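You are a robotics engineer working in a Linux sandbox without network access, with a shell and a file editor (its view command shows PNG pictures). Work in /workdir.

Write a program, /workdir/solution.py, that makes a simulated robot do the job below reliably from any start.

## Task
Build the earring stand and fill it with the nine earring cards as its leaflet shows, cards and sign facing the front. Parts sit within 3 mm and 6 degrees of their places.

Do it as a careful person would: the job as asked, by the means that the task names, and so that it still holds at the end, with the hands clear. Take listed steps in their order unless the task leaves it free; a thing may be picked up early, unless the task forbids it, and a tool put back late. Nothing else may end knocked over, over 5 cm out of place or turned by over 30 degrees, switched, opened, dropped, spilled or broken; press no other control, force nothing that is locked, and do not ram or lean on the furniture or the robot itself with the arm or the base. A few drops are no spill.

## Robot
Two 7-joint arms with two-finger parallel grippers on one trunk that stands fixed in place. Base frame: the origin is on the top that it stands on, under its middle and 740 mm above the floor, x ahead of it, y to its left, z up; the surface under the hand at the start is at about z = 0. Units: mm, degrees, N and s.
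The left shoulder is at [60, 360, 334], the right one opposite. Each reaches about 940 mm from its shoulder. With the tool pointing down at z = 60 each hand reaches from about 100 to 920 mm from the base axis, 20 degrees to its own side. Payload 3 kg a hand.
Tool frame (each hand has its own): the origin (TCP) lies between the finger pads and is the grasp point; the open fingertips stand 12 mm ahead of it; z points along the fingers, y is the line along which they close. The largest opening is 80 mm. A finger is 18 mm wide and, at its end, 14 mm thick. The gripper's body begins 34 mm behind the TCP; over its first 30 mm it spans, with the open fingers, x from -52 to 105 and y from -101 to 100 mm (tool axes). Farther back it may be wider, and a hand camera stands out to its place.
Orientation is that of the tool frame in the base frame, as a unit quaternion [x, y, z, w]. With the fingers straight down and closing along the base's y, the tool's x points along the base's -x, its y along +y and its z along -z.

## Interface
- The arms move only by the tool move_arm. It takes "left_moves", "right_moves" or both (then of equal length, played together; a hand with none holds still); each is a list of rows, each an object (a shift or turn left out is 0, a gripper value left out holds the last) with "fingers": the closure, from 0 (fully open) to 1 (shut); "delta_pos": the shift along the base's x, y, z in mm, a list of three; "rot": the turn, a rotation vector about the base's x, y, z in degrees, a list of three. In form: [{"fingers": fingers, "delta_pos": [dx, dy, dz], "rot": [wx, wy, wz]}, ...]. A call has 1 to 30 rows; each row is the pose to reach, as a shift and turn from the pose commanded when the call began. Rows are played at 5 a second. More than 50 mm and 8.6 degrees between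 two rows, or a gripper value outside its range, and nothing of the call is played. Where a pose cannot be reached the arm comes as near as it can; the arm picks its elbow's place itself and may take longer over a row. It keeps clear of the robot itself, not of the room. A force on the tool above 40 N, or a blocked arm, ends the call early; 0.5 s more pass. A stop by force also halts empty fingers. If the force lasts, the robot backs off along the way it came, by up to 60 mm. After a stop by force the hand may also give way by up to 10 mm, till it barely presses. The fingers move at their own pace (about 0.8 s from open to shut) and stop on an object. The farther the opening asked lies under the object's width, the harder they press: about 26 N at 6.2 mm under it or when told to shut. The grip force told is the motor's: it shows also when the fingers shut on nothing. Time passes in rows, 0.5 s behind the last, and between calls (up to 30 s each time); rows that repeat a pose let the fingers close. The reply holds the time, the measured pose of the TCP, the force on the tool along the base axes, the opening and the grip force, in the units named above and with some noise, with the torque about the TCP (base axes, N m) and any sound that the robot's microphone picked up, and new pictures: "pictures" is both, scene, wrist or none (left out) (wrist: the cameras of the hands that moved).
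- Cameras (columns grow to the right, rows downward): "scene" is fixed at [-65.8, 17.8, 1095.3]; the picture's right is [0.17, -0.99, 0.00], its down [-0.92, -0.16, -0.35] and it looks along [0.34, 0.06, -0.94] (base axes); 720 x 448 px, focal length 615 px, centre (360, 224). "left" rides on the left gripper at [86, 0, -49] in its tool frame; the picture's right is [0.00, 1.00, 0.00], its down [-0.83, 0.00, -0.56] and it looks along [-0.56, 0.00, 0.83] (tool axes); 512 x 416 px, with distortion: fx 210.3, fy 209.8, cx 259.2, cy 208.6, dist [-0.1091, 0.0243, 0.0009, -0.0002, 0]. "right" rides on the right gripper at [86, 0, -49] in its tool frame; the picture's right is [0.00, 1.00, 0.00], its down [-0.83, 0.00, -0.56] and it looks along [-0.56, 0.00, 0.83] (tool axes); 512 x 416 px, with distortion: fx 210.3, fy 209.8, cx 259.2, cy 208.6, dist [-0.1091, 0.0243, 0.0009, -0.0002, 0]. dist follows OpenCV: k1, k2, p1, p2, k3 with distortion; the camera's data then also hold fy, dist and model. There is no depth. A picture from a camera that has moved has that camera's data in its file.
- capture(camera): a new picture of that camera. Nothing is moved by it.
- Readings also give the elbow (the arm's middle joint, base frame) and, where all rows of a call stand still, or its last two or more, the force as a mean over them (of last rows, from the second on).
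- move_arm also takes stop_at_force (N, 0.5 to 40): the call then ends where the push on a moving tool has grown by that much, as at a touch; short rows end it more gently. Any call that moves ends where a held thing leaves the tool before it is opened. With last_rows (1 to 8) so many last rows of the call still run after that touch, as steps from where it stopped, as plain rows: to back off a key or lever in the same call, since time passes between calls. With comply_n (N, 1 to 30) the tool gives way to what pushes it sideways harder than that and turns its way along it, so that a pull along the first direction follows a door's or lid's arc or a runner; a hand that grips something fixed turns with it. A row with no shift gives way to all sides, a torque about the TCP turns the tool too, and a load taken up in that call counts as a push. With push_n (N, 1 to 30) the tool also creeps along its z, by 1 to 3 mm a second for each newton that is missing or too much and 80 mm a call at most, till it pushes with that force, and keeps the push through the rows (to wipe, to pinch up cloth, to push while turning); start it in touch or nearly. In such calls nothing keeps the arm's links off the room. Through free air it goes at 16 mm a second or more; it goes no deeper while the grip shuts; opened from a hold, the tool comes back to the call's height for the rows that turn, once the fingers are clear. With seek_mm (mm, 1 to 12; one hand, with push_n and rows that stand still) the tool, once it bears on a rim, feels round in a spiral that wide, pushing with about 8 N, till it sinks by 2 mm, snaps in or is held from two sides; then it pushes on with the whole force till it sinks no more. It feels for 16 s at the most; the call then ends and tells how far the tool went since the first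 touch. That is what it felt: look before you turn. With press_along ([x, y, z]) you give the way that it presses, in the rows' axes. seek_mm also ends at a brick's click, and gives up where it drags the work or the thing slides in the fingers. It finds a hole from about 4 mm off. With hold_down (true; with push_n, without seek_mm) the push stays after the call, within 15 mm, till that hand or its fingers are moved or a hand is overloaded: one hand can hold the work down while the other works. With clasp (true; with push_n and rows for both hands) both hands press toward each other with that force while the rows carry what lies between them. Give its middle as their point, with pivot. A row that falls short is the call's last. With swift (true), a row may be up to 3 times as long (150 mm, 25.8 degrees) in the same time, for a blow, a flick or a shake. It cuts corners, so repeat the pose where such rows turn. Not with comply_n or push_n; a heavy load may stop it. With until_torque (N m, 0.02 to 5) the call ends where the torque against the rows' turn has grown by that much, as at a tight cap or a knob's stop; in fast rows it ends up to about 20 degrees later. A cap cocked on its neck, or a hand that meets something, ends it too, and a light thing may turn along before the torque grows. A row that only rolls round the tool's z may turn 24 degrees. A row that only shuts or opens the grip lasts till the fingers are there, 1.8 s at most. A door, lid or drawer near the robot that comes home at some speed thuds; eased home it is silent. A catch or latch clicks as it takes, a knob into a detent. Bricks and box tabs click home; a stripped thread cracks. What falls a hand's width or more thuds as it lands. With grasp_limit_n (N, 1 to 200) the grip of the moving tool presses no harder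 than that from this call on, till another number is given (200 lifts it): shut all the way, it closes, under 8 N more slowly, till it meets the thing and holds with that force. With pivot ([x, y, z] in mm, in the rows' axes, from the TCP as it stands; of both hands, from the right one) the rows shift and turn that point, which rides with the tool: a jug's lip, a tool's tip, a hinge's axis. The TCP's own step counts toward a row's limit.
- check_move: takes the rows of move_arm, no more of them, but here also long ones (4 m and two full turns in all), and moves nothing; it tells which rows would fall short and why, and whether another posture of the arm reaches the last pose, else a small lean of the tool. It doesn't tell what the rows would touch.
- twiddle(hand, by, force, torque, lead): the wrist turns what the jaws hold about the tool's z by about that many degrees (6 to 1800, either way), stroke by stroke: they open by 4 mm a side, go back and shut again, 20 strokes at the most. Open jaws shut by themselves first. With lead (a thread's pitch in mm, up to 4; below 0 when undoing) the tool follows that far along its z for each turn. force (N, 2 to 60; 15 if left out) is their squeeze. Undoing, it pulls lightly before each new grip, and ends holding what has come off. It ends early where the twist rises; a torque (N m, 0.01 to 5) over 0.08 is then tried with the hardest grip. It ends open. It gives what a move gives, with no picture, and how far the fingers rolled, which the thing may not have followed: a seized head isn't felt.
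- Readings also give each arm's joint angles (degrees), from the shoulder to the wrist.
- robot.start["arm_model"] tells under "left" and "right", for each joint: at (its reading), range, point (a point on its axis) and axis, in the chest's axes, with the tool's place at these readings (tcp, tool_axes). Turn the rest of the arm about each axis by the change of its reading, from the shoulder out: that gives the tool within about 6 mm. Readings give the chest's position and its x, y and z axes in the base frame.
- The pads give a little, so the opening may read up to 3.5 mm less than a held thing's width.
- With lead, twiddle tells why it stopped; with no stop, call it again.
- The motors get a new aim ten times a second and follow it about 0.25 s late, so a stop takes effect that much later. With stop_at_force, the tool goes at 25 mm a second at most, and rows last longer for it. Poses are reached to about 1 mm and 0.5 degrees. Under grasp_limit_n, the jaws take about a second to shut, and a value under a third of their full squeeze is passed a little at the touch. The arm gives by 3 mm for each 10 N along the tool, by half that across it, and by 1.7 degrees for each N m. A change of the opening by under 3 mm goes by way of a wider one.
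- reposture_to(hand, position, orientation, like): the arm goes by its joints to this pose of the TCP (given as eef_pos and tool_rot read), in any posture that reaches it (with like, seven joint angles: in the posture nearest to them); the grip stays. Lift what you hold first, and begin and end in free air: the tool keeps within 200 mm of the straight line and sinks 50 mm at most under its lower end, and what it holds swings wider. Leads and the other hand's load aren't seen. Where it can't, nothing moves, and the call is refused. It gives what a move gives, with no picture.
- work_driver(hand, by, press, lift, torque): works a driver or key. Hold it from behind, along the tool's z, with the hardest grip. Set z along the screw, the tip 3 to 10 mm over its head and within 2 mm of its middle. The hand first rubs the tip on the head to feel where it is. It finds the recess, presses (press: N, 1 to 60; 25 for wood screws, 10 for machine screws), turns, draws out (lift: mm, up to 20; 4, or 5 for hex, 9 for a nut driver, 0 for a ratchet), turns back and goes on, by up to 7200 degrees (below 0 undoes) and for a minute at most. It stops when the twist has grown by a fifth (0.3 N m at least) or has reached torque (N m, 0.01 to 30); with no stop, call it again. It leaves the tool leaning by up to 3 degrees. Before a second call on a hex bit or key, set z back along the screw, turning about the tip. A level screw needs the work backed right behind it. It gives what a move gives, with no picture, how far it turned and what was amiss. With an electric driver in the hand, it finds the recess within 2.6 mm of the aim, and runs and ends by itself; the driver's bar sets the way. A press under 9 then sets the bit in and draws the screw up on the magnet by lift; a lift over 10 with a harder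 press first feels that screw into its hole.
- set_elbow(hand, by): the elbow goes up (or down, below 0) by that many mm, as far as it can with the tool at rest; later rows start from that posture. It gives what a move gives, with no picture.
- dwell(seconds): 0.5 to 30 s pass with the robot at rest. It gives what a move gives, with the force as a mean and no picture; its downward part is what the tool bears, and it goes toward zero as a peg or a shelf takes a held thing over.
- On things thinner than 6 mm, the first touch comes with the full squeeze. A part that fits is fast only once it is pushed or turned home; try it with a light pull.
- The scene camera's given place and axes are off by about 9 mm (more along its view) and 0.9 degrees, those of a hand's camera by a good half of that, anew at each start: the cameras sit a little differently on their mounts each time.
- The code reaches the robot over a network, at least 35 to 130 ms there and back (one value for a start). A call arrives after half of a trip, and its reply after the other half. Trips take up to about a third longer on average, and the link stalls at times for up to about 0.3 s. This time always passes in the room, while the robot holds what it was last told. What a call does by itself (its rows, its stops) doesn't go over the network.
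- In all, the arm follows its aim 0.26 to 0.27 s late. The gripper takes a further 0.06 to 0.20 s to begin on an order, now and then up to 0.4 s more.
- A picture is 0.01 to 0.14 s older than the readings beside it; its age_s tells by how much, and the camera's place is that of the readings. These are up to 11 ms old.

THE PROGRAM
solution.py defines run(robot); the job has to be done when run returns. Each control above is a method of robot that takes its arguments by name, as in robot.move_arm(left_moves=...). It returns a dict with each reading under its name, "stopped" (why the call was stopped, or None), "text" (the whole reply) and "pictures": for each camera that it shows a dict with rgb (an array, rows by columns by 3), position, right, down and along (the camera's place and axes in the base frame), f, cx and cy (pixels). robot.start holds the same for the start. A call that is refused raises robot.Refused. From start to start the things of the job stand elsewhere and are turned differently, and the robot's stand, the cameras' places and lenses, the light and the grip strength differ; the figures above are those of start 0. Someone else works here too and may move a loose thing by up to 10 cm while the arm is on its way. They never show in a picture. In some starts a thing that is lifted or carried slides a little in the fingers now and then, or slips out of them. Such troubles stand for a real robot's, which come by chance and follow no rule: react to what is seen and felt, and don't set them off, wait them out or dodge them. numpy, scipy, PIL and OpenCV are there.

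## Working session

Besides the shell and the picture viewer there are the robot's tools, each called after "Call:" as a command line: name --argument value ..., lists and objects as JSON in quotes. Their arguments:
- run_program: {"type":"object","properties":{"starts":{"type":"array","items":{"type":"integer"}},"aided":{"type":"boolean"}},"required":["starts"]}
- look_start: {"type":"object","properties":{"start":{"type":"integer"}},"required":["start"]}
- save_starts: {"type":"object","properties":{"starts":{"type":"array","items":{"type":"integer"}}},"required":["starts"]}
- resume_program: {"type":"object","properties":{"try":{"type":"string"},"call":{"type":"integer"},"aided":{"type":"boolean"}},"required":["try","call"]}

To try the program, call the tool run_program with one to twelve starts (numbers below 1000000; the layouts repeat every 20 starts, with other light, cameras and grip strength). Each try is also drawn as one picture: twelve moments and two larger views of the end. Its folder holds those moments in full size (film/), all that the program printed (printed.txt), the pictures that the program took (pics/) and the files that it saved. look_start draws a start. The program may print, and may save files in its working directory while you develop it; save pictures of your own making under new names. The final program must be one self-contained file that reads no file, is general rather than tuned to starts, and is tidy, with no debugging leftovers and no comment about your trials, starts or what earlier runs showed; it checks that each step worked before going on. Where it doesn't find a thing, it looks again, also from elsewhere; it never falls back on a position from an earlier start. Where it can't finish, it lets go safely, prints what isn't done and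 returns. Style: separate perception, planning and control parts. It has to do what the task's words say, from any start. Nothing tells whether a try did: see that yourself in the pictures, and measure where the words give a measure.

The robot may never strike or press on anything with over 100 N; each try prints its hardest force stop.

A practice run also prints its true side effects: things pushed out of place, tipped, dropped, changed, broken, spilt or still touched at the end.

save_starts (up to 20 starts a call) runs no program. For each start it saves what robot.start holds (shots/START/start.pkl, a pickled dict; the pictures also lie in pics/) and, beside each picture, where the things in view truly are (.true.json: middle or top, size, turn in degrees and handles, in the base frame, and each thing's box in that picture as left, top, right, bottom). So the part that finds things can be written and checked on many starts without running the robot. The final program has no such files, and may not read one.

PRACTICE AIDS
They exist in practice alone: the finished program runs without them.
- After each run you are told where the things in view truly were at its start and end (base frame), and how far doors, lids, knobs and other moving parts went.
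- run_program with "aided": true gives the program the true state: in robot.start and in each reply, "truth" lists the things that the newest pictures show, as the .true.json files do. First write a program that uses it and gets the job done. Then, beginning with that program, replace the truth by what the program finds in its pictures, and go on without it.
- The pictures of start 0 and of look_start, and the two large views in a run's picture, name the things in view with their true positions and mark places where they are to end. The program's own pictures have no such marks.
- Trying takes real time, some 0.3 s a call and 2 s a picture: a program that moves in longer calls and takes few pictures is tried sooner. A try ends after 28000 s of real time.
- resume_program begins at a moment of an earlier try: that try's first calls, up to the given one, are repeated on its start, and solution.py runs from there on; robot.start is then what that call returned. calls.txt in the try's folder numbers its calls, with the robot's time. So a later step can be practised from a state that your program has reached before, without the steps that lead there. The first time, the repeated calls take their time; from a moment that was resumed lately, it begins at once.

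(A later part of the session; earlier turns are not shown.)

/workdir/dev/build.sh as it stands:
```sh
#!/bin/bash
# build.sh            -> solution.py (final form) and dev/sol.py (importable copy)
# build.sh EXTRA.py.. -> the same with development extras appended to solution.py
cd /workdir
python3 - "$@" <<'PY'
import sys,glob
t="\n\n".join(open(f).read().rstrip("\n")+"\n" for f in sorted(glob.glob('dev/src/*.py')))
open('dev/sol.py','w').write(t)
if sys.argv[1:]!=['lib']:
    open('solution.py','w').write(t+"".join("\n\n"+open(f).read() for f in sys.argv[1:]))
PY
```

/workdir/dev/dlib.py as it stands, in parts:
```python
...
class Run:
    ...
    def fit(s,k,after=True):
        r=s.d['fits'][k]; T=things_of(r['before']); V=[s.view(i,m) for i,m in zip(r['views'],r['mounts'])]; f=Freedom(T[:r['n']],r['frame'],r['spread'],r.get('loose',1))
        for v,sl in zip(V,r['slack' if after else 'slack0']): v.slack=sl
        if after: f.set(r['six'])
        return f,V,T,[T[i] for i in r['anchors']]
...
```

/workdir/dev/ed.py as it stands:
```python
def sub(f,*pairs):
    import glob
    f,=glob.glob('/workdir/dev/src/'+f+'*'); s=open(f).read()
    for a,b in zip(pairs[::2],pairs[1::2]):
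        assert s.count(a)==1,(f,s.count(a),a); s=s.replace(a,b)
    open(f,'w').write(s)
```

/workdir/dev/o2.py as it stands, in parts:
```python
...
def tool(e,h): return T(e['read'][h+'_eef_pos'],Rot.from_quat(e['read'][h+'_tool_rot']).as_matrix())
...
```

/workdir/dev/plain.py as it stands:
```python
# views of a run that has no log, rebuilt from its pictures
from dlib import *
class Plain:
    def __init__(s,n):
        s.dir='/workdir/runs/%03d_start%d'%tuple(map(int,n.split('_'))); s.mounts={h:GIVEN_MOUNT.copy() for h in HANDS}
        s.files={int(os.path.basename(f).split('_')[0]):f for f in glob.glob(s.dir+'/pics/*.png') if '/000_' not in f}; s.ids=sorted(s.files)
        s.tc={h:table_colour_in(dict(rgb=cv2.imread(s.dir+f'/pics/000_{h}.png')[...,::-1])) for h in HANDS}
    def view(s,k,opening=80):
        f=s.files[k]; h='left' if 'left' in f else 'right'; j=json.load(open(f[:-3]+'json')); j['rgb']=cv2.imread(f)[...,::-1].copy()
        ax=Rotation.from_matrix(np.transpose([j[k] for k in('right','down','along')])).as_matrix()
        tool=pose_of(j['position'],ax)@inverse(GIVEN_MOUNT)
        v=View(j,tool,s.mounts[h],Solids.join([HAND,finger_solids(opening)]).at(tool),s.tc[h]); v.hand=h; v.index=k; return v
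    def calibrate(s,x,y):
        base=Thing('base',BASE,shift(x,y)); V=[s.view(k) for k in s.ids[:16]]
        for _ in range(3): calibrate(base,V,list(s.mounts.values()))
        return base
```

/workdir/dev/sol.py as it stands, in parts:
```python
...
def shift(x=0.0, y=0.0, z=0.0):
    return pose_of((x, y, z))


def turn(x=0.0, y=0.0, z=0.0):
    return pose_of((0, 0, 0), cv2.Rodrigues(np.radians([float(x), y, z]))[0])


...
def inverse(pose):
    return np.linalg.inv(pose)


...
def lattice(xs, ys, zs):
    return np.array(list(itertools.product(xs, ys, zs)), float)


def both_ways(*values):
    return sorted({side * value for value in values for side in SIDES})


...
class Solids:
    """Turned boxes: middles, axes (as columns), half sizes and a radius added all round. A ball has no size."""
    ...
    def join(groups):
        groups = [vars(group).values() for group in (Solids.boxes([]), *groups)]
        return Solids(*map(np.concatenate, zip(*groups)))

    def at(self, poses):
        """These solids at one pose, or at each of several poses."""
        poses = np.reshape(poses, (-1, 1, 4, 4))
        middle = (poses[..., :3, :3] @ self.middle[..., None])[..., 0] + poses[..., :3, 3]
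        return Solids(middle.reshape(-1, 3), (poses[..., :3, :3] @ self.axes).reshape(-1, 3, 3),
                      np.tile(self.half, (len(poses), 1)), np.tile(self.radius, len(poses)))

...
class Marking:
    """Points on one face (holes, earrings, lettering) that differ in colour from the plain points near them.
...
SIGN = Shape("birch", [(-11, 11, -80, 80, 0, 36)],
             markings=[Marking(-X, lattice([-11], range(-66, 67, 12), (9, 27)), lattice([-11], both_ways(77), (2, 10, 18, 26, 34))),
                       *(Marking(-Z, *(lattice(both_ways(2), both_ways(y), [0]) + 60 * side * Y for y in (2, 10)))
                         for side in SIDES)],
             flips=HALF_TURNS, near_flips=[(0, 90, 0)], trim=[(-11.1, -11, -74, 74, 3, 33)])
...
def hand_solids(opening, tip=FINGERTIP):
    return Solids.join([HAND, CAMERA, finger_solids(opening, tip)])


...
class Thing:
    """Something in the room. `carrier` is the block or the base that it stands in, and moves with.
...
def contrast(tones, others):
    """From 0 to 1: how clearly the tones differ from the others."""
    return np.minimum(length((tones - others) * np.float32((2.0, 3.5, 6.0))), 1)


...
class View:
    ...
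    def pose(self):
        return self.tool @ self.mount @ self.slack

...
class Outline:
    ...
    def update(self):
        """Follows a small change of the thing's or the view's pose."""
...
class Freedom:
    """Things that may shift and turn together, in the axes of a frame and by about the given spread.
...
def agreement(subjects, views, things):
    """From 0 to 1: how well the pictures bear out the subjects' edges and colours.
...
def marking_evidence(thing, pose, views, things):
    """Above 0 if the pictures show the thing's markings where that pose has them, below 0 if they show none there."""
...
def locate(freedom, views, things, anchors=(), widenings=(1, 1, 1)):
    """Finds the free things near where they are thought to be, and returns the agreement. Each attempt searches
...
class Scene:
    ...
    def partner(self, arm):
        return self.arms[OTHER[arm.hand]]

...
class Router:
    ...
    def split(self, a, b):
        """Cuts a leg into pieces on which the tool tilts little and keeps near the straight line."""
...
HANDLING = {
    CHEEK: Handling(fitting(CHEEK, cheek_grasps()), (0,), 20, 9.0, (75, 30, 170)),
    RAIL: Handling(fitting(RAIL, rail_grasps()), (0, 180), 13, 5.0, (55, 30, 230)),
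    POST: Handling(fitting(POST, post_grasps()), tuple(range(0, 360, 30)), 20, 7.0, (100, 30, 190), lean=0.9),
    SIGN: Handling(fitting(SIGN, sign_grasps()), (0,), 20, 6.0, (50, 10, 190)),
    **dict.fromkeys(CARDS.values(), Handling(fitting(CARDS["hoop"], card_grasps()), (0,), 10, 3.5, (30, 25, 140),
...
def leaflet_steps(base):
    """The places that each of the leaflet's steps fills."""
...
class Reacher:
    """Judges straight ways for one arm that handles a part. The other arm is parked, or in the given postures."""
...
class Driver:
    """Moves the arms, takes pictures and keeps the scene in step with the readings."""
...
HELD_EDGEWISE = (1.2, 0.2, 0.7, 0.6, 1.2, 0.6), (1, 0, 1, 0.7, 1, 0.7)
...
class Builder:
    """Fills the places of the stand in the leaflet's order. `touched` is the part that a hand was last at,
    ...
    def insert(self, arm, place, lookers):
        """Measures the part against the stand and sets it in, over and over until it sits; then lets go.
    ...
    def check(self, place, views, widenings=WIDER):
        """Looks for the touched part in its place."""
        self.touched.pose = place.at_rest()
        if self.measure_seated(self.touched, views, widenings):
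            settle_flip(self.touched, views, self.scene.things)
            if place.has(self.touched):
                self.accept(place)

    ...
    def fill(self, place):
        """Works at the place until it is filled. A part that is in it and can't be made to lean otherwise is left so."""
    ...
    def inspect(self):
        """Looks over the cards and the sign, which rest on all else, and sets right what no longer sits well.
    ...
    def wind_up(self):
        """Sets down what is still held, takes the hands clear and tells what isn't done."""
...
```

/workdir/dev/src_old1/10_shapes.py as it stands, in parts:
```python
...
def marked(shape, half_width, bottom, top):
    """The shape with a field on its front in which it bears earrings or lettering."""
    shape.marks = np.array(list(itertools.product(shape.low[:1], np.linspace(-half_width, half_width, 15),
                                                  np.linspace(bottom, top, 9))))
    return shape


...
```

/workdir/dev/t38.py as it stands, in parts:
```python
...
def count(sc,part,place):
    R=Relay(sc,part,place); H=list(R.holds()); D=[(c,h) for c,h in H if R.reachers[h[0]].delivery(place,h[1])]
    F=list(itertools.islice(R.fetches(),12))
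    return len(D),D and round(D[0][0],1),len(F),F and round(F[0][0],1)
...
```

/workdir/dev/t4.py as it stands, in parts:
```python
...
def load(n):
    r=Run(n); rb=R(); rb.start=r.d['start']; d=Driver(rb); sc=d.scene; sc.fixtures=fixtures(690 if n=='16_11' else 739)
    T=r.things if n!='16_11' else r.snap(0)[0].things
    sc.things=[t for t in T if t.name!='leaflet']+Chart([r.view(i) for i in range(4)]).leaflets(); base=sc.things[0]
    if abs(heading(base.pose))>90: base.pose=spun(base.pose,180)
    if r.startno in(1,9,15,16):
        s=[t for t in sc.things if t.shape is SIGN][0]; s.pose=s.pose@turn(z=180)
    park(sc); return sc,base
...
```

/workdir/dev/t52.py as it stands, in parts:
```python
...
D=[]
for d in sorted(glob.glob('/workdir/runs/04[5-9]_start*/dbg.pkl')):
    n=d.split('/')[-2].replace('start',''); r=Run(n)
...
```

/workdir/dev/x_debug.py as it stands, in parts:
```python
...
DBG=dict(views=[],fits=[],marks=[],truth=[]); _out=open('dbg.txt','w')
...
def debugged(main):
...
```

View /workdir/view/a.png

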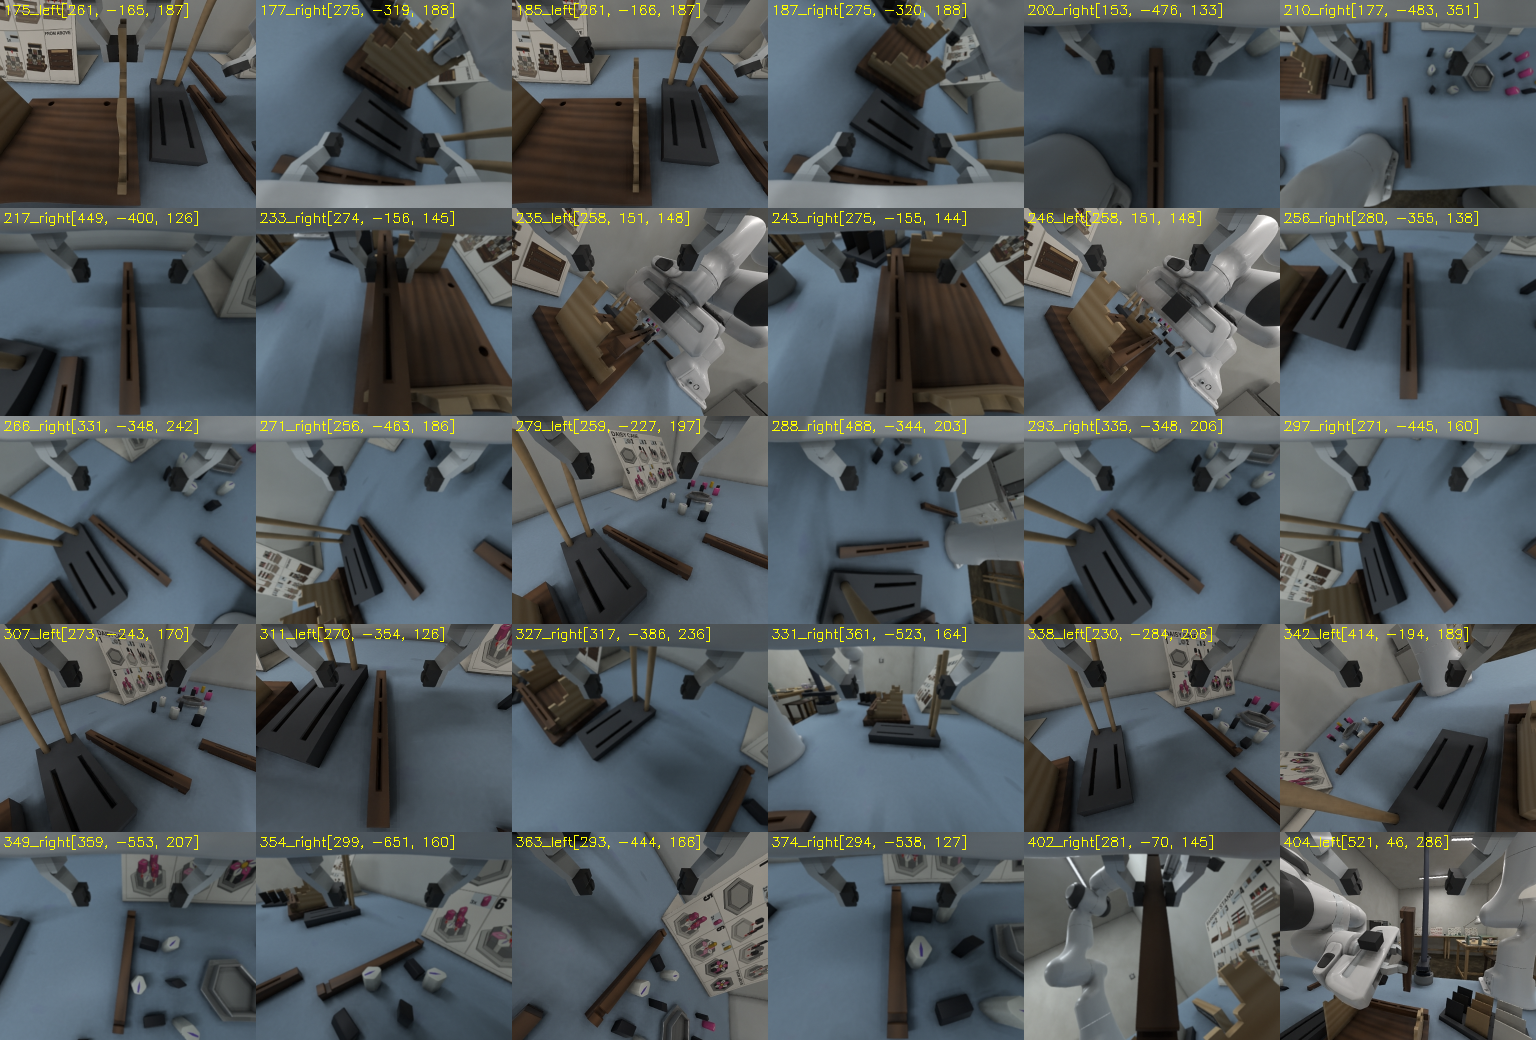

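```bash
cd /workdir && dev/py - <<'E'
import sys; sys.path.insert(0,'dev')
from dlib import *
import collections
D=pickle.load(open('/workdir/dev/marks2.pkl','rb'))
for m in (0,1):
    for i in range(4):
      S=[d for d in D if d[5]=='rail' and d[3]==m and d[4]==i and d[6]*len(d[7])>.15]
      c=np.array([(contrast(d[7],d[8])*(d[7][:,0]<d[8][0])).mean() for d in S])
      if len(c): print('rail',m,'flip',i,len(S),np.percentile(c,[1,5,25,50,75,95,99]))
print([d[:3] for d in D if d[5]=='daisy card' and d[4]==3 and contrast(d[7],d[8]).mean()>.45])
D=pickle.load(open('/workdir/dev/marks.pkl','rb'))
for b in (1.5,2,2.4):
    ev=collections.defaultdict(float)
    for d in D:
        if d[3] and d[4]: ev[d[:2]]+=d[6]*np.sum(contrast(d[7]/b,d[8]/b)*(d[7][:,0]<d[8][0])-.45)
    c=np.array([(contrast(d[7]/b,d[8]/b)*(d[7][:,0]<d[8][0])).mean() for d in D if d[3]==0])
    print(b,'holes on top',np.percentile(list(ev.values()),[50,90,99,100]),'letters',np.histogram(c,np.arange(0,1.11,.1))[0])
E
sed -n '/^class Router/,/^@dataclass/p' dev/src/31_routes.py; awk '$1>=288 && $1<=308' runs/051_start199/calls.txt | tr '\n' ';'
```

```text
rail 0 flip 0 912 [0.33 0.75 0.97 1.   1.   1.   1.  ]
rail 0 flip 1 24 [0.1  0.14 0.19 0.23 0.3  0.43 0.46]
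rail 0 flip 3 221 [0.01 0.03 0.12 0.2  0.27 0.34 0.5 ]
rail 1 flip 1 34 [0.   0.02 0.19 0.24 0.39 0.48 0.5 ]
rail 1 flip 2 993 [0.   0.   0.03 0.08 0.15 0.29 0.39]
rail 1 flip 3 27 [0.07 0.12 0.17 0.21 0.25 0.44 0.47]
[('049_189', 101, 64)]
1.5 holes on top [-0.64  0.03  0.09  0.12] letters [  3  38   6   0   0   0   4   8  24  25 295]
2 holes on top [-0.66 -0.02  0.05  0.11] letters [ 10  37   0   0   3   6  12  29   9  44 253]
2.4 holes on top [-0.67 -0.06 -0.    0.04] letters [ 23  24   0   2   7  16  28  12   5 187  99]
class Router:
    """Finds a way for one arm to a goal, as a row of postures between which its joints turn evenly.
    `barred` are pairs of postures between which the robot has refused to move.
    It keeps away from the postures in which the arm has met something."""
    ROOMY, TIGHT = (24, 14), (13, 6)
    SWEEP = np.array([1.5, 1.5, 1.0, 1.0, 0.6, 0.6, 0.35])
    RANDOM = np.random.default_rng(0)

    def __init__(self, scene, arm, goal, barred=()):
        self.chain, self.ends, self.barred = arm.chain, np.array([arm.joints, goal]), barred
        self.gripper, self.obstacles = arm.gripper(), scene.obstacles(arm)
        self.shunned = np.reshape([joints for joints in arm.knocks if np.abs(joints - arm.joints).max() > 8], (-1, 1, 7))
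        self.end_gaps = [np.minimum(gaps, np.maximum(gaps.min(1, keepdims=True), 4)) for gaps in self.gaps(self.ends)]

    def gaps(self, joints):
        """The gripper's and the links' gaps to each obstacle, for each posture."""
        hand = self.gripper.at(self.chain.tools(joints)).gaps(self.obstacles, AMPLE)
        return hand.reshape(len(joints), -1, hand.shape[1]).min(1), link_gaps(self.chain, joints, self.gripper, self.obstacles)

    def are_clear(self, joints, margins):
        """Which postures keep the margins. Near a tight end less will do, and next to nothing only
        toward those obstacles that are as close at that end."""
        gone = np.abs(joints[:, None] - self.ends).max(-1, keepdims=True)
        clear = [np.all(gaps > np.clip(end + 0.3 * gone - 4, np.minimum(end - 1, 3), margin).min(1), axis=1)
                 for gaps, end, margin in zip(self.gaps(joints), self.end_gaps, margins)]
        return np.all([*clear, *(np.abs(joints - self.shunned).max(-1) > 8)], axis=0)

    def free_share(self, a, b, margins):
        """How much of the way from a to b keeps the margins."""
        shares = np.linspace(0, 1, int(np.abs(b - a).max() / 2.5) + 3)
        near_ends = shares[1] * np.array([0.25, 0.55, 1.5])
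        shares, free = np.sort(np.r_[shares, near_ends, 1 - near_ends]), 0
        for joints in filter(len, np.split(a + (b - a) * shares[1:, None], (6, 18))):
            clear = self.are_clear(joints, margins)
            free += np.argmin([*clear, False])
            if not clear.all():
                break
        return shares[free]

    def is_barred(self, a, b):
        return any(np.abs(np.subtract(leg, pair)).max() < 0.1 * np.abs(leg[1] - leg[0]).max() + 1
                   for pair in self.barred for leg in itertools.pairwise([a, *self.split(a, b)]))

    def shortened(self, path, margins):
        """The path without those postures that can be left out. Its own legs count as free."""
        if len(path) < 3:
            return path
        skips = (k for k in range(len(path) - 1, 1, -1)
                 if not self.is_barred(path[0], path[k]) and self.free_share(path[0], path[k], margins) == 1)
        return path[:1] + self.shortened(path[next(skips, 1):], margins)

    def plain_path(self, margins):
        """A path that goes straight, or that lifts the tool at either end; or None."""
        lifted = [[nearest_posture(self.chain, shift(z=lift) @ self.chain.tools(end)[0], end) for lift in (0, 40, 100, 180)]
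                  for end in self.ends]
        lifted = [[joints for joints in row if joints is not None and self.free_share(end, joints, margins) == 1]
                  for end, row in zip(self.ends, lifted)]
        return next(([self.ends[0], a, b, self.ends[1]] for a, b in itertools.product(*lifted)
                     if not self.is_barred(a, b) and self.free_share(a, b, margins) == 1), None)

    def grow(self, tree, toward, margins):
        """Lengthens the nearest of the tree's paths toward a posture. Returns how much of the way was free."""
        path = tree[length((np.array([path[-1] for path in tree]) - toward) * self.SWEEP).argmin()]
        share = 0 if self.is_barred(path[-1], toward) else self.free_share(path[-1], toward, margins)
        if share == 1 or share * np.abs(toward - path[-1]).max() > 4:
            tree.append(path + [path[-1] + (toward - path[-1]) * (1 if share == 1 else 0.75 * share)])
        return share

    def winding_path(self, margins, trials):
        """Grows a tree of paths at random from either end until the two meet. Returns that path, or None."""
        random, trees = self.RANDOM, [[[end]] for end in self.ends]
        for one, other in itertools.islice(itertools.cycle((trees, trees[::-1])), trials):
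            joints = random.normal(one[random.integers(len(one))][-1], random.choice((8, 20, 50)) / np.sqrt(self.SWEEP))
            if (self.grow(one, np.clip(joints, self.chain.low + 8, self.chain.high - 8), margins)
                    and self.grow(other, one[-1][-1], margins) == 1):
                return trees[0][-1] + trees[1][-1][-2::-1]
        return None

    def route(self):
        for margins, trials in ((self.ROOMY, 400), (self.TIGHT, 1500)):
            if path := self.plain_path(margins) or self.winding_path(margins, trials):
                path = self.shortened(path, margins)
                return [joints for leg in itertools.pairwise(path) for joints in self.split(*leg)]
        return None

    def split(self, a, b):
        """Cuts a leg into pieces on which the tool tilts little and keeps near the straight line."""
        tools = self.chain.tools(np.linspace(a, b, 9))
        places, ups = tools[:, :3, 3], tools[:, 2, :3]
        bow = length(places - np.linspace(places[0], places[-1], 9)).max()
        if bow < 120 and (ups @ ups[0]).min() > 0.9 and places[:, 2].min() > min(places[0, 2], places[-1, 2]) - 30:
            return [b]
        return self.split(a, (a + b) / 2) + self.split((a + b) / 2, b)


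@dataclass
288 473.6 s reposture_to;289 475.6 s reposture_to;290 476.7 s dwell;291 476.7 s capture;292 479.0 s reposture_to;293 481.0 s reposture_to;294 483.2 s reposture_to;295 485.2 s reposture_to;296 487.0 s move_arm;297 487.0 s capture;298 489.8 s reposture_to;299 492.4 s reposture_to;300 493.5 s dwell;301 493.6 s capture;302 497.3 s reposture_to;303 499.3 s reposture_to;304 501.2 s reposture_to;305 502.9 s reposture_to;306 504.4 s reposture_to;307 505.5 s dwell;308 505.5 s capture;
```

```bash
cd /workdir && dev/py - <<'E'
import sys; sys.path.insert(0,'dev')
from ed import sub
sub('10','''    The bolder the marking, the greater a difference is asked of it."""''','''    The bolder the marking, the greater a difference is asked of it. Of a dark one, only darker points count."""''',
'''    boldness: float = 1.0
''','''    boldness: float = 1.0
    dark: bool = False
''',
'''HALF_TURNS = ((180, 0, 0), (0, 180, 0), (0, 0, 180))
''','''HALF_TURNS = ((180, 0, 0), (0, 180, 0), (0, 0, 180))
ABOUT_FACE = turn(z=180)
''',
'''             markings=[Marking(-X, lattice([-11], range(-66, 67, 12), (9, 27)), lattice([-11], both_ways(77), (2, 10, 18, 26, 34))),
                       *(Marking(-Z, *(lattice(both_ways(2), both_ways(y), [0]) + 60 * side * Y for y in (2, 10)))
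''','''             markings=[Marking(-X, lattice([-11], range(-66, 67, 12), (9, 27)),
                               lattice([-11], both_ways(77), (2, 10, 18, 26, 34)), 1.5, dark=True),
                       *(Marking(-Z, *(lattice(both_ways(2), both_ways(y), [0]) + 60 * side * Y for y in (2, 10)), 2, dark=True)
''')
sub('21','''            evidence += weight * np.sum(contrast(marked / marking.boldness, own / marking.boldness) - 0.45)
''','''            counts = marked[:, 0] < own[0] if marking.dark else 1
            evidence += weight * np.sum(counts * contrast(marked / marking.boldness, own / marking.boldness) - 0.45)
''')
sub('50','views, sign.open_flips = [], [turn(z=180)]','views, sign.open_flips = [], [ABOUT_FACE]')
sub('51','''        """Looks over the cards and the sign, which rest on all else, and sets right what no longer sits well.
''','''        """Looks over the cards and the sign, which rest on all else, and sets right what sits badly or shows its back.
''','''place.part, None, None
            self.check(''','''place.part, None, None
            self.touched.open_flips = [ABOUT_FACE]
            self.check(''')
E
dev/build.sh lib; awk 'length>131{print FNR": "$0}' dev/sol.py
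dev/py - <<'E'
import sys; sys.path.insert(0,'dev')
from plain import *
p=Plain('51_197'); base=p.calibrate(330,30); F=(shift(),*SIGN.flips)
for ks,z in (((1121,1123),238),((1130,1132),198),((1142,1147),198)):
    sign=Thing('sign',SIGN,shift(400,30,z)); V=[p.view(k) for k in ks]
    print(ks,np.array([marking_evidence(sign,sign.pose@f,V,[base,sign]) for f in F]))
V=[p.view(1056,36),p.view(1058)]; V[1].cover=Solids.join([V[1].cover,hand_solids(36).at(V[0].tool)]); res=[]
for g in HANDLING[SIGN].grasps:
    if abs(g.width-36)<1: sign.pose=V[0].tool@inverse(g.pose); res.append((agreement([sign],V,[sign]),sign.pose))
sign.pose=max(res,key=lambda r:r[0])[1]; locate(Freedom([sign],V[0].tool,*HELD_EDGEWISE),V,[sign],(),(0,2,6))
print([round(float(-(inverse(V[0].tool)@sign.pose@f)[2,0])) for f in F],np.array([marking_evidence(sign,sign.pose@f,V,[sign]) for f in F]))
# all logged sign fits: margin of the believed pose over the best other one
out=[]
for d in sorted(glob.glob('/workdir/runs/04[5-9]_start*/dbg.pkl')):
    n=d.split('/')[-2].replace('start',''); r=Run(n)
    for k,e in enumerate(r.d['fits']):
        if e['before'][0][0]!='sign' or e['n']!=1 or len(e['views'])>3: continue
        f,V,T,A=r.fit(k); t=f.things[0]
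        if agreement([t],V,T)<.55: continue
        ev=np.array([marking_evidence(t,t.pose@f,V,T) for f in F]); out.append((ev[0]-ev[1:].max(),n,k,e['views'],ev))
print(len(out))
for o in sorted(out,key=lambda o:o[0]):
    if o[0]<-.02 and not (int(o[1].split('_')[1])%20 in (1,9,15,16) and max(o[3])<22): print(*o[1:])
print('facing away',np.percentile([o[0] for o in out if o[0]<-.02 and len(o[3])==1 and max(o[3])<22],[0,50,100]))
r=Run('49_189'); f,V,T,A=r.fit(101); t=f.things[0]; print([np.array([marking_evidence(t,t.pose@f,[v],T) for f in (shift(),*t.shape.flips)]) for v in V])
E
```

```text
1825:             take = give and Reacher(self.scene, self.scene.partner(giver), self.part, give.postures[1:]).reach(taken, grasp.opening)
(1121, 1123) [-0.18 -0.2  -0.02  0.  ]
(1130, 1132) [-0.15 -1.11 -0.96  0.  ]
(1142, 1147) [-0.23 -0.32 -0.09  0.  ]
[1, 1, -1, -1] [ 0.04 -0.49 -1.26 -0.73]
420
048_175 59 [22] [-0.16 -0.54 -0.38  0.  ]
facing away [-0.29 -0.15 -0.1 ]
[array([0. , 0. , 0. , 0.1]), array([ 0.03, -0.01,  0.  ,  0.  ])]
```

```bash
cd /workdir && sed -n '/def handover/,/^def /p' dev/src/34_transfers.py | grep -n "take = give" -B8 -A4; cat > dev/x_tmp.py <<'E'
def _go(robot):
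    b=Builder(Driver(robot)); DBG.update(scene=b.scene,builder=b)
    real=settle_flip
    try:
        b.base=b.survey.run(); b.steps=leaflet_steps(b.base); y=b.base.pose[1,3]
        if y<0 or y>300:
            wrong=b.steps[-1][0]; todo=b.steps[-2]
        else:
            wrong=b.steps[2][1]; todo=b.steps[0]+b.steps[1][2:]+b.steps[2][::2]
        for p in todo: b.fill(p)
        for t in b.scene.things:
            if t.shape is wrong.shape: t.pose=t.pose@ABOUT_FACE
        globals()['settle_flip']=lambda *a:None
        b.fill(wrong)
        globals()['settle_flip']=real
        for t in b.scene.things:
            if t.shape is wrong.shape and t is not wrong.part: t.pose=t.pose@ABOUT_FACE
        for _ in range(3):
            if b.inspect(): break
    except Trouble as e: print('Stopping',e)
    finally: b.steps=[]; b.wind_up()
run=debugged(_go)
E
dev/build.sh dev/x_debug.py dev/x_job.py dev/x_tmp.py
```

```text
(no output)
```

Call:
run_program --starts '[188,187]' --aided true

```text
start 188: the program ran to its end; ended at 498 s after 320 calls; force stops 0; side effects: none; picture: runs/052_start188/film.png
truly, at the start (base frame, mm): stepped cheek middle [281.0, -202.0, 66.0], turned -91.0 degrees; sign post middle [381.0, -203.0, 112.0], turned -91.0 degrees; stepped cheek middle [281.0, -246.0, 66.0], turned -91.0 degrees; sign post middle [381.0, -247.0, 112.0], turned -91.0 degrees; slotted rail middle [350.0, -298.0, 10.0], turned -3.0 degrees; slotted rail middle [236.0, -352.0, 10.0], turned 3.0 degrees; slotted rail middle [392.0, -427.0, 10.0], turned -18.0 degrees; earring sign middle [442.0, 261.0, 18.0], turned -87.0 degrees; pink drop earring card middle [275.0, 216.0, 38.0], turned -81.0 degrees; daisy earring card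 middle [266.0, 274.0, 38.0], turned -81.0 degrees; pink drop earring card middle [320.0, 223.0, 38.0], turned -81.0 degrees; daisy earring card middle [310.0, 281.0, 38.0], turned -81.0 degrees; yellow hoop earring card middle [285.0, 157.0, 38.0], turned -81.0 degrees; daisy earring card middle [355.0, 288.0, 38.0], turned -81.0 degrees; yellow hoop earring card middle [329.0, 165.0, 38.0], turned -81.0 degrees; pink drop earring card middle [364.0, 230.0, 38.0], turned -81.0 degrees
truly, at the end (base frame, mm): stepped cheek middle [281.0, -202.0, 66.0], turned -91.0 degrees; sign post middle [400.0, 40.0, 112.0], turned -90.0 degrees; stepped cheek middle [281.0, -246.0, 66.0], turned -91.0 degrees; sign post middle [400.0, -80.0, 112.0], turned -90.0 degrees; slotted rail middle [350.0, -298.0, 10.0], turned -3.0 degrees; slotted rail middle [236.0, -352.0, 10.0], turned 3.0 degrees; slotted rail middle [392.0, -427.0, 10.0], turned -18.0 degrees; earring sign middle [400.0, -21.0, 216.0], turned -90.0 degrees; pink drop earring card middle [275.0, 216.0, 38.0], turned -81.0 degrees; daisy earring card middle [266.0, 274.0, 38.0], turned -81.0 degrees; pink drop earring card middle [320.0, 223.0, 38.0], turned -81.0 degrees; daisy earring card middle [310.0, 281.0, 38.0], turned -81.0 degrees; yellow hoop earring card middle [285.0, 157.0, 38.0], turned -81.0 degrees; daisy earring card middle [355.0, 288.0, 38.0], turned -81.0 degrees; yellow hoop earring card middle [329.0, 165.0, 38.0], turned -81.0 degrees; pink drop earring card middle [364.0, 230.0, 38.0], turned -81.0 degrees
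The stand is built and filled.

start 187: the program ran to its end; ended at 796 s after 515 calls; force stops 0; side effects: none; picture: runs/052_start187/film.png
truly, at the start (base frame, mm): stepped cheek middle [366.0, -134.0, 66.0], turned -88.0 degrees; sign post middle [466.0, -131.0, 112.0], turned -88.0 degrees; stepped cheek middle [368.0, -178.0, 66.0], turned -88.0 degrees; sign post middle [468.0, -175.0, 112.0], turned -88.0 degrees; slotted rail middle [359.0, -248.0, 10.0], turned 3.0 degrees; slotted rail middle [411.0, -308.0, 10.0], turned -170.0 degrees; slotted rail middle [309.0, -391.0, 10.0], turned -169.0 degrees; earring sign middle [460.0, 275.0, 18.0], turned -90.0 degrees; pink drop earring card middle [301.0, 330.0, 38.0], turned -104.0 degrees; daisy earring card middle [315.0, 388.0, 38.0], turned -104.0 degrees; pink drop earring card middle [344.0, 319.0, 38.0], turned -104.0 degrees; daisy earring card middle [359.0, 377.0, 38.0], turned -104.0 degrees; yellow hoop earring card middle [286.0, 273.0, 38.0], turned -104.0 degrees; daisy earring card middle [402.0, 366.0, 38.0], turned -104.0 degrees; yellow hoop earring card middle [330.0, 262.0, 38.0], turned -104.0 degrees; pink drop earring card middle [388.0, 308.0, 38.0], turned -104.0 degrees
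truly, at the end (base frame, mm): stepped cheek middle [322.0, 127.0, 66.0], turned -90.0 degrees; sign post middle [466.0, -131.0, 112.0], turned -88.0 degrees; stepped cheek middle [322.0, -67.0, 66.0], turned -90.0 degrees; sign post middle [467.0, -175.0, 112.0], turned -88.0 degrees; slotted rail middle [359.0, -248.0, 10.0], turned 3.0 degrees; slotted rail middle [368.0, 30.0, 123.0], turned -90.0 degrees; slotted rail middle [309.0, -391.0, 10.0], turned -169.0 degrees; earring sign middle [460.0, 275.0, 18.0], turned -90.0 degrees; pink drop earring card middle [301.0, 330.0, 38.0], turned -104.0 degrees; daisy earring card middle [315.0, 388.0, 38.0], turned -104.0 degrees; pink drop earring card middle [344.0, 319.0, 38.0], turned -104.0 degrees; daisy earring card middle [358.0, 377.0, 38.0], turned -104.0 degrees; yellow hoop earring card middle [364.0, 89.0, 155.0], turned -90.0 degrees; daisy earring card middle [402.0, 366.0, 38.0], turned -104.0 degrees; yellow hoop earring card middle [364.0, -28.0, 155.0], turned -90.0 degrees; pink drop earring card middle [365.0, 30.0, 155.0], turned -90.0 degrees
The stand is built and filled.
```

```bash
cd /workdir; python3 dev/ev.py 052 | cut -c1-170; grep -n "take = give" -B9 -A4 dev/src/34_transfers.py
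```

```text
=== 187 refused 0 noroute 0 noview 0 relower 0 feel 0 cpu 38 s, 69 views, 515 calls, t 796
  [middle top rail] NOTE straighten middle card on the top rail left cost 0.5 call 320 t 509 snap 18 
  [inspect] NOTE flipped drop card [51, 52] [-0.18 -0.17 0. 0. ] open 
  [middle top rail] NOTE find_fallen drop card [366.9 30.36 154.13] call 379 t 592 snap 21 
  [middle top rail] NOTE found drop card [366.4 30. 155.6] x [-1. 0. -0.07] z [-0.07 0. 1. ] call 418 t 654 snap 22 
  [middle top rail] NOTE truly [368.0, 30.0, 155.0] 90.0 5 off 2 
  [middle top rail] NOTE examine right call 430 t 679 snap 24 
=== 188 refused 0 noroute 0 noview 0 relower 0 feel 0 cpu 26 s, 48 views, 320 calls, t 498
  [inspect] NOTE flipped sign [32, 33] [-0.24 -0.24 0. 0. ]  
  [sign] NOTE find_fallen sign [400.55 -19.71 216.35] call 213 t 335 snap 11 
  [sign] NOTE found sign [400.5 -19.8 216.1] x [-1. -0. -0.01] z [-0.01 0. 1. ] call 249 t 392 snap 12 
  [sign] NOTE truly [400.0, -20.0, 216.0] 90.0 0 off 1 
232-
233-    def meeting(self, giver, grasp):
234-        """(Cost, (grasp, the giver's reach, the taker's reach)) for handing the part over to that grasp, or None.
235-        After each failure the hands meet elsewhere."""
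236-        def work_out(pose):
237-            given, taken = ([backed_off(pose @ g.pose, BACK_OFF), pose @ g.pose] for g in (giver.held, grasp))
238-            reacher = self.reachers[giver]
239-            give = (hand_room(giver.gripper(), given, reacher.obstacles).min() > 25
240-                    and reacher.reach(given, giver.grasp.opening))
241:            take = give and Reacher(self.scene, self.scene.partner(giver), self.part, give.postures[1:]).reach(taken, grasp.opening)
242-            return take and (give.cost + take.cost, (grasp, give, take))
243-
244-        meetings = cheapest_first(meeting_poses(giver, giver.held, grasp, self.scene.meeting_y), work_out)
245-        return [None, *itertools.islice(meetings, 1 + len(self.failed))][-1]
```

```bash
cd /workdir && dev/py - <<'E'
import sys; sys.path.insert(0,'dev')
from ed import sub
sub('34','''            reacher = self.reachers[giver]
            give = (''','''            reacher, taker = self.reachers[giver], self.scene.partner(giver)
            give = (''','Reacher(self.scene, self.scene.partner(giver), self.part, give','Reacher(self.scene, taker, self.part, give')
E
cat dev/x_drop.py
```

```text
_fetch=Builder.fetch
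def _drop(d,arm):
    P('NOTE injected drop',arm.load.name,arm.load.middle.round(),'call',d.robot.n,'snap',snap('drop'))
    d.robot.move_arm(**{arm.hand+'_moves':[{'fingers':max(1-(arm.grasp.width+8)/WIDEST,0)}]*2})
    d.play(arm,[{'fingers':1}]*2,arm.aim)
def _dropping(s,part,arm,grasp,reach):
    DBG['drop_in']=-1; _fetch(s,part,arm,grasp,reach); d=s.driver
    if 'rng' not in DBG: DBG['rng']=np.random.default_rng(int(d.robot.start['pictures']['left']['rgb'].sum())); DBG['drops']=[]
    rng=DBG['rng']; kind=part.name.split()[-1]
    if arm.load and id(part) not in DBG['drops'] and rng.random()<DROP.get(kind,0):
        DBG['drops'].append(id(part)); DBG['drop_in']=rng.choice([0,0,1,1,2,3])
        if DBG['drop_in']==0:
            goal=shift(*rng.uniform((-6,-6,0),(6,6,5)))@arm.aim
            if hand_room(arm.gripper(),[goal],s.scene.obstacles(arm))[0]>6: d.glide(arm,goal,10)
            _drop(d,arm)
Builder.fetch=_dropping
def _leg(r,d,arm,j):
    if arm.load and DBG.get('drop_in',-1)>0:
        DBG['drop_in']-=1
        if DBG['drop_in']==0: _drop(d,arm)
wrap(Driver,'turn_joints',_leg)
DROP=dict(cheek=.15,rail=.08,card=.17,post=.4,sign=.6)
```

```bash
cd /workdir && sed -i 's/^DROP=.*/DROP=dict(cheek=.2,rail=.25,card=.08,post=.3,sign=.9)/' dev/x_drop.py && cp -r dev/src dev/src_053 && dev/build.sh dev/x_debug.py dev/x_job.py dev/x_drop.py
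```

```text
(no output)
```

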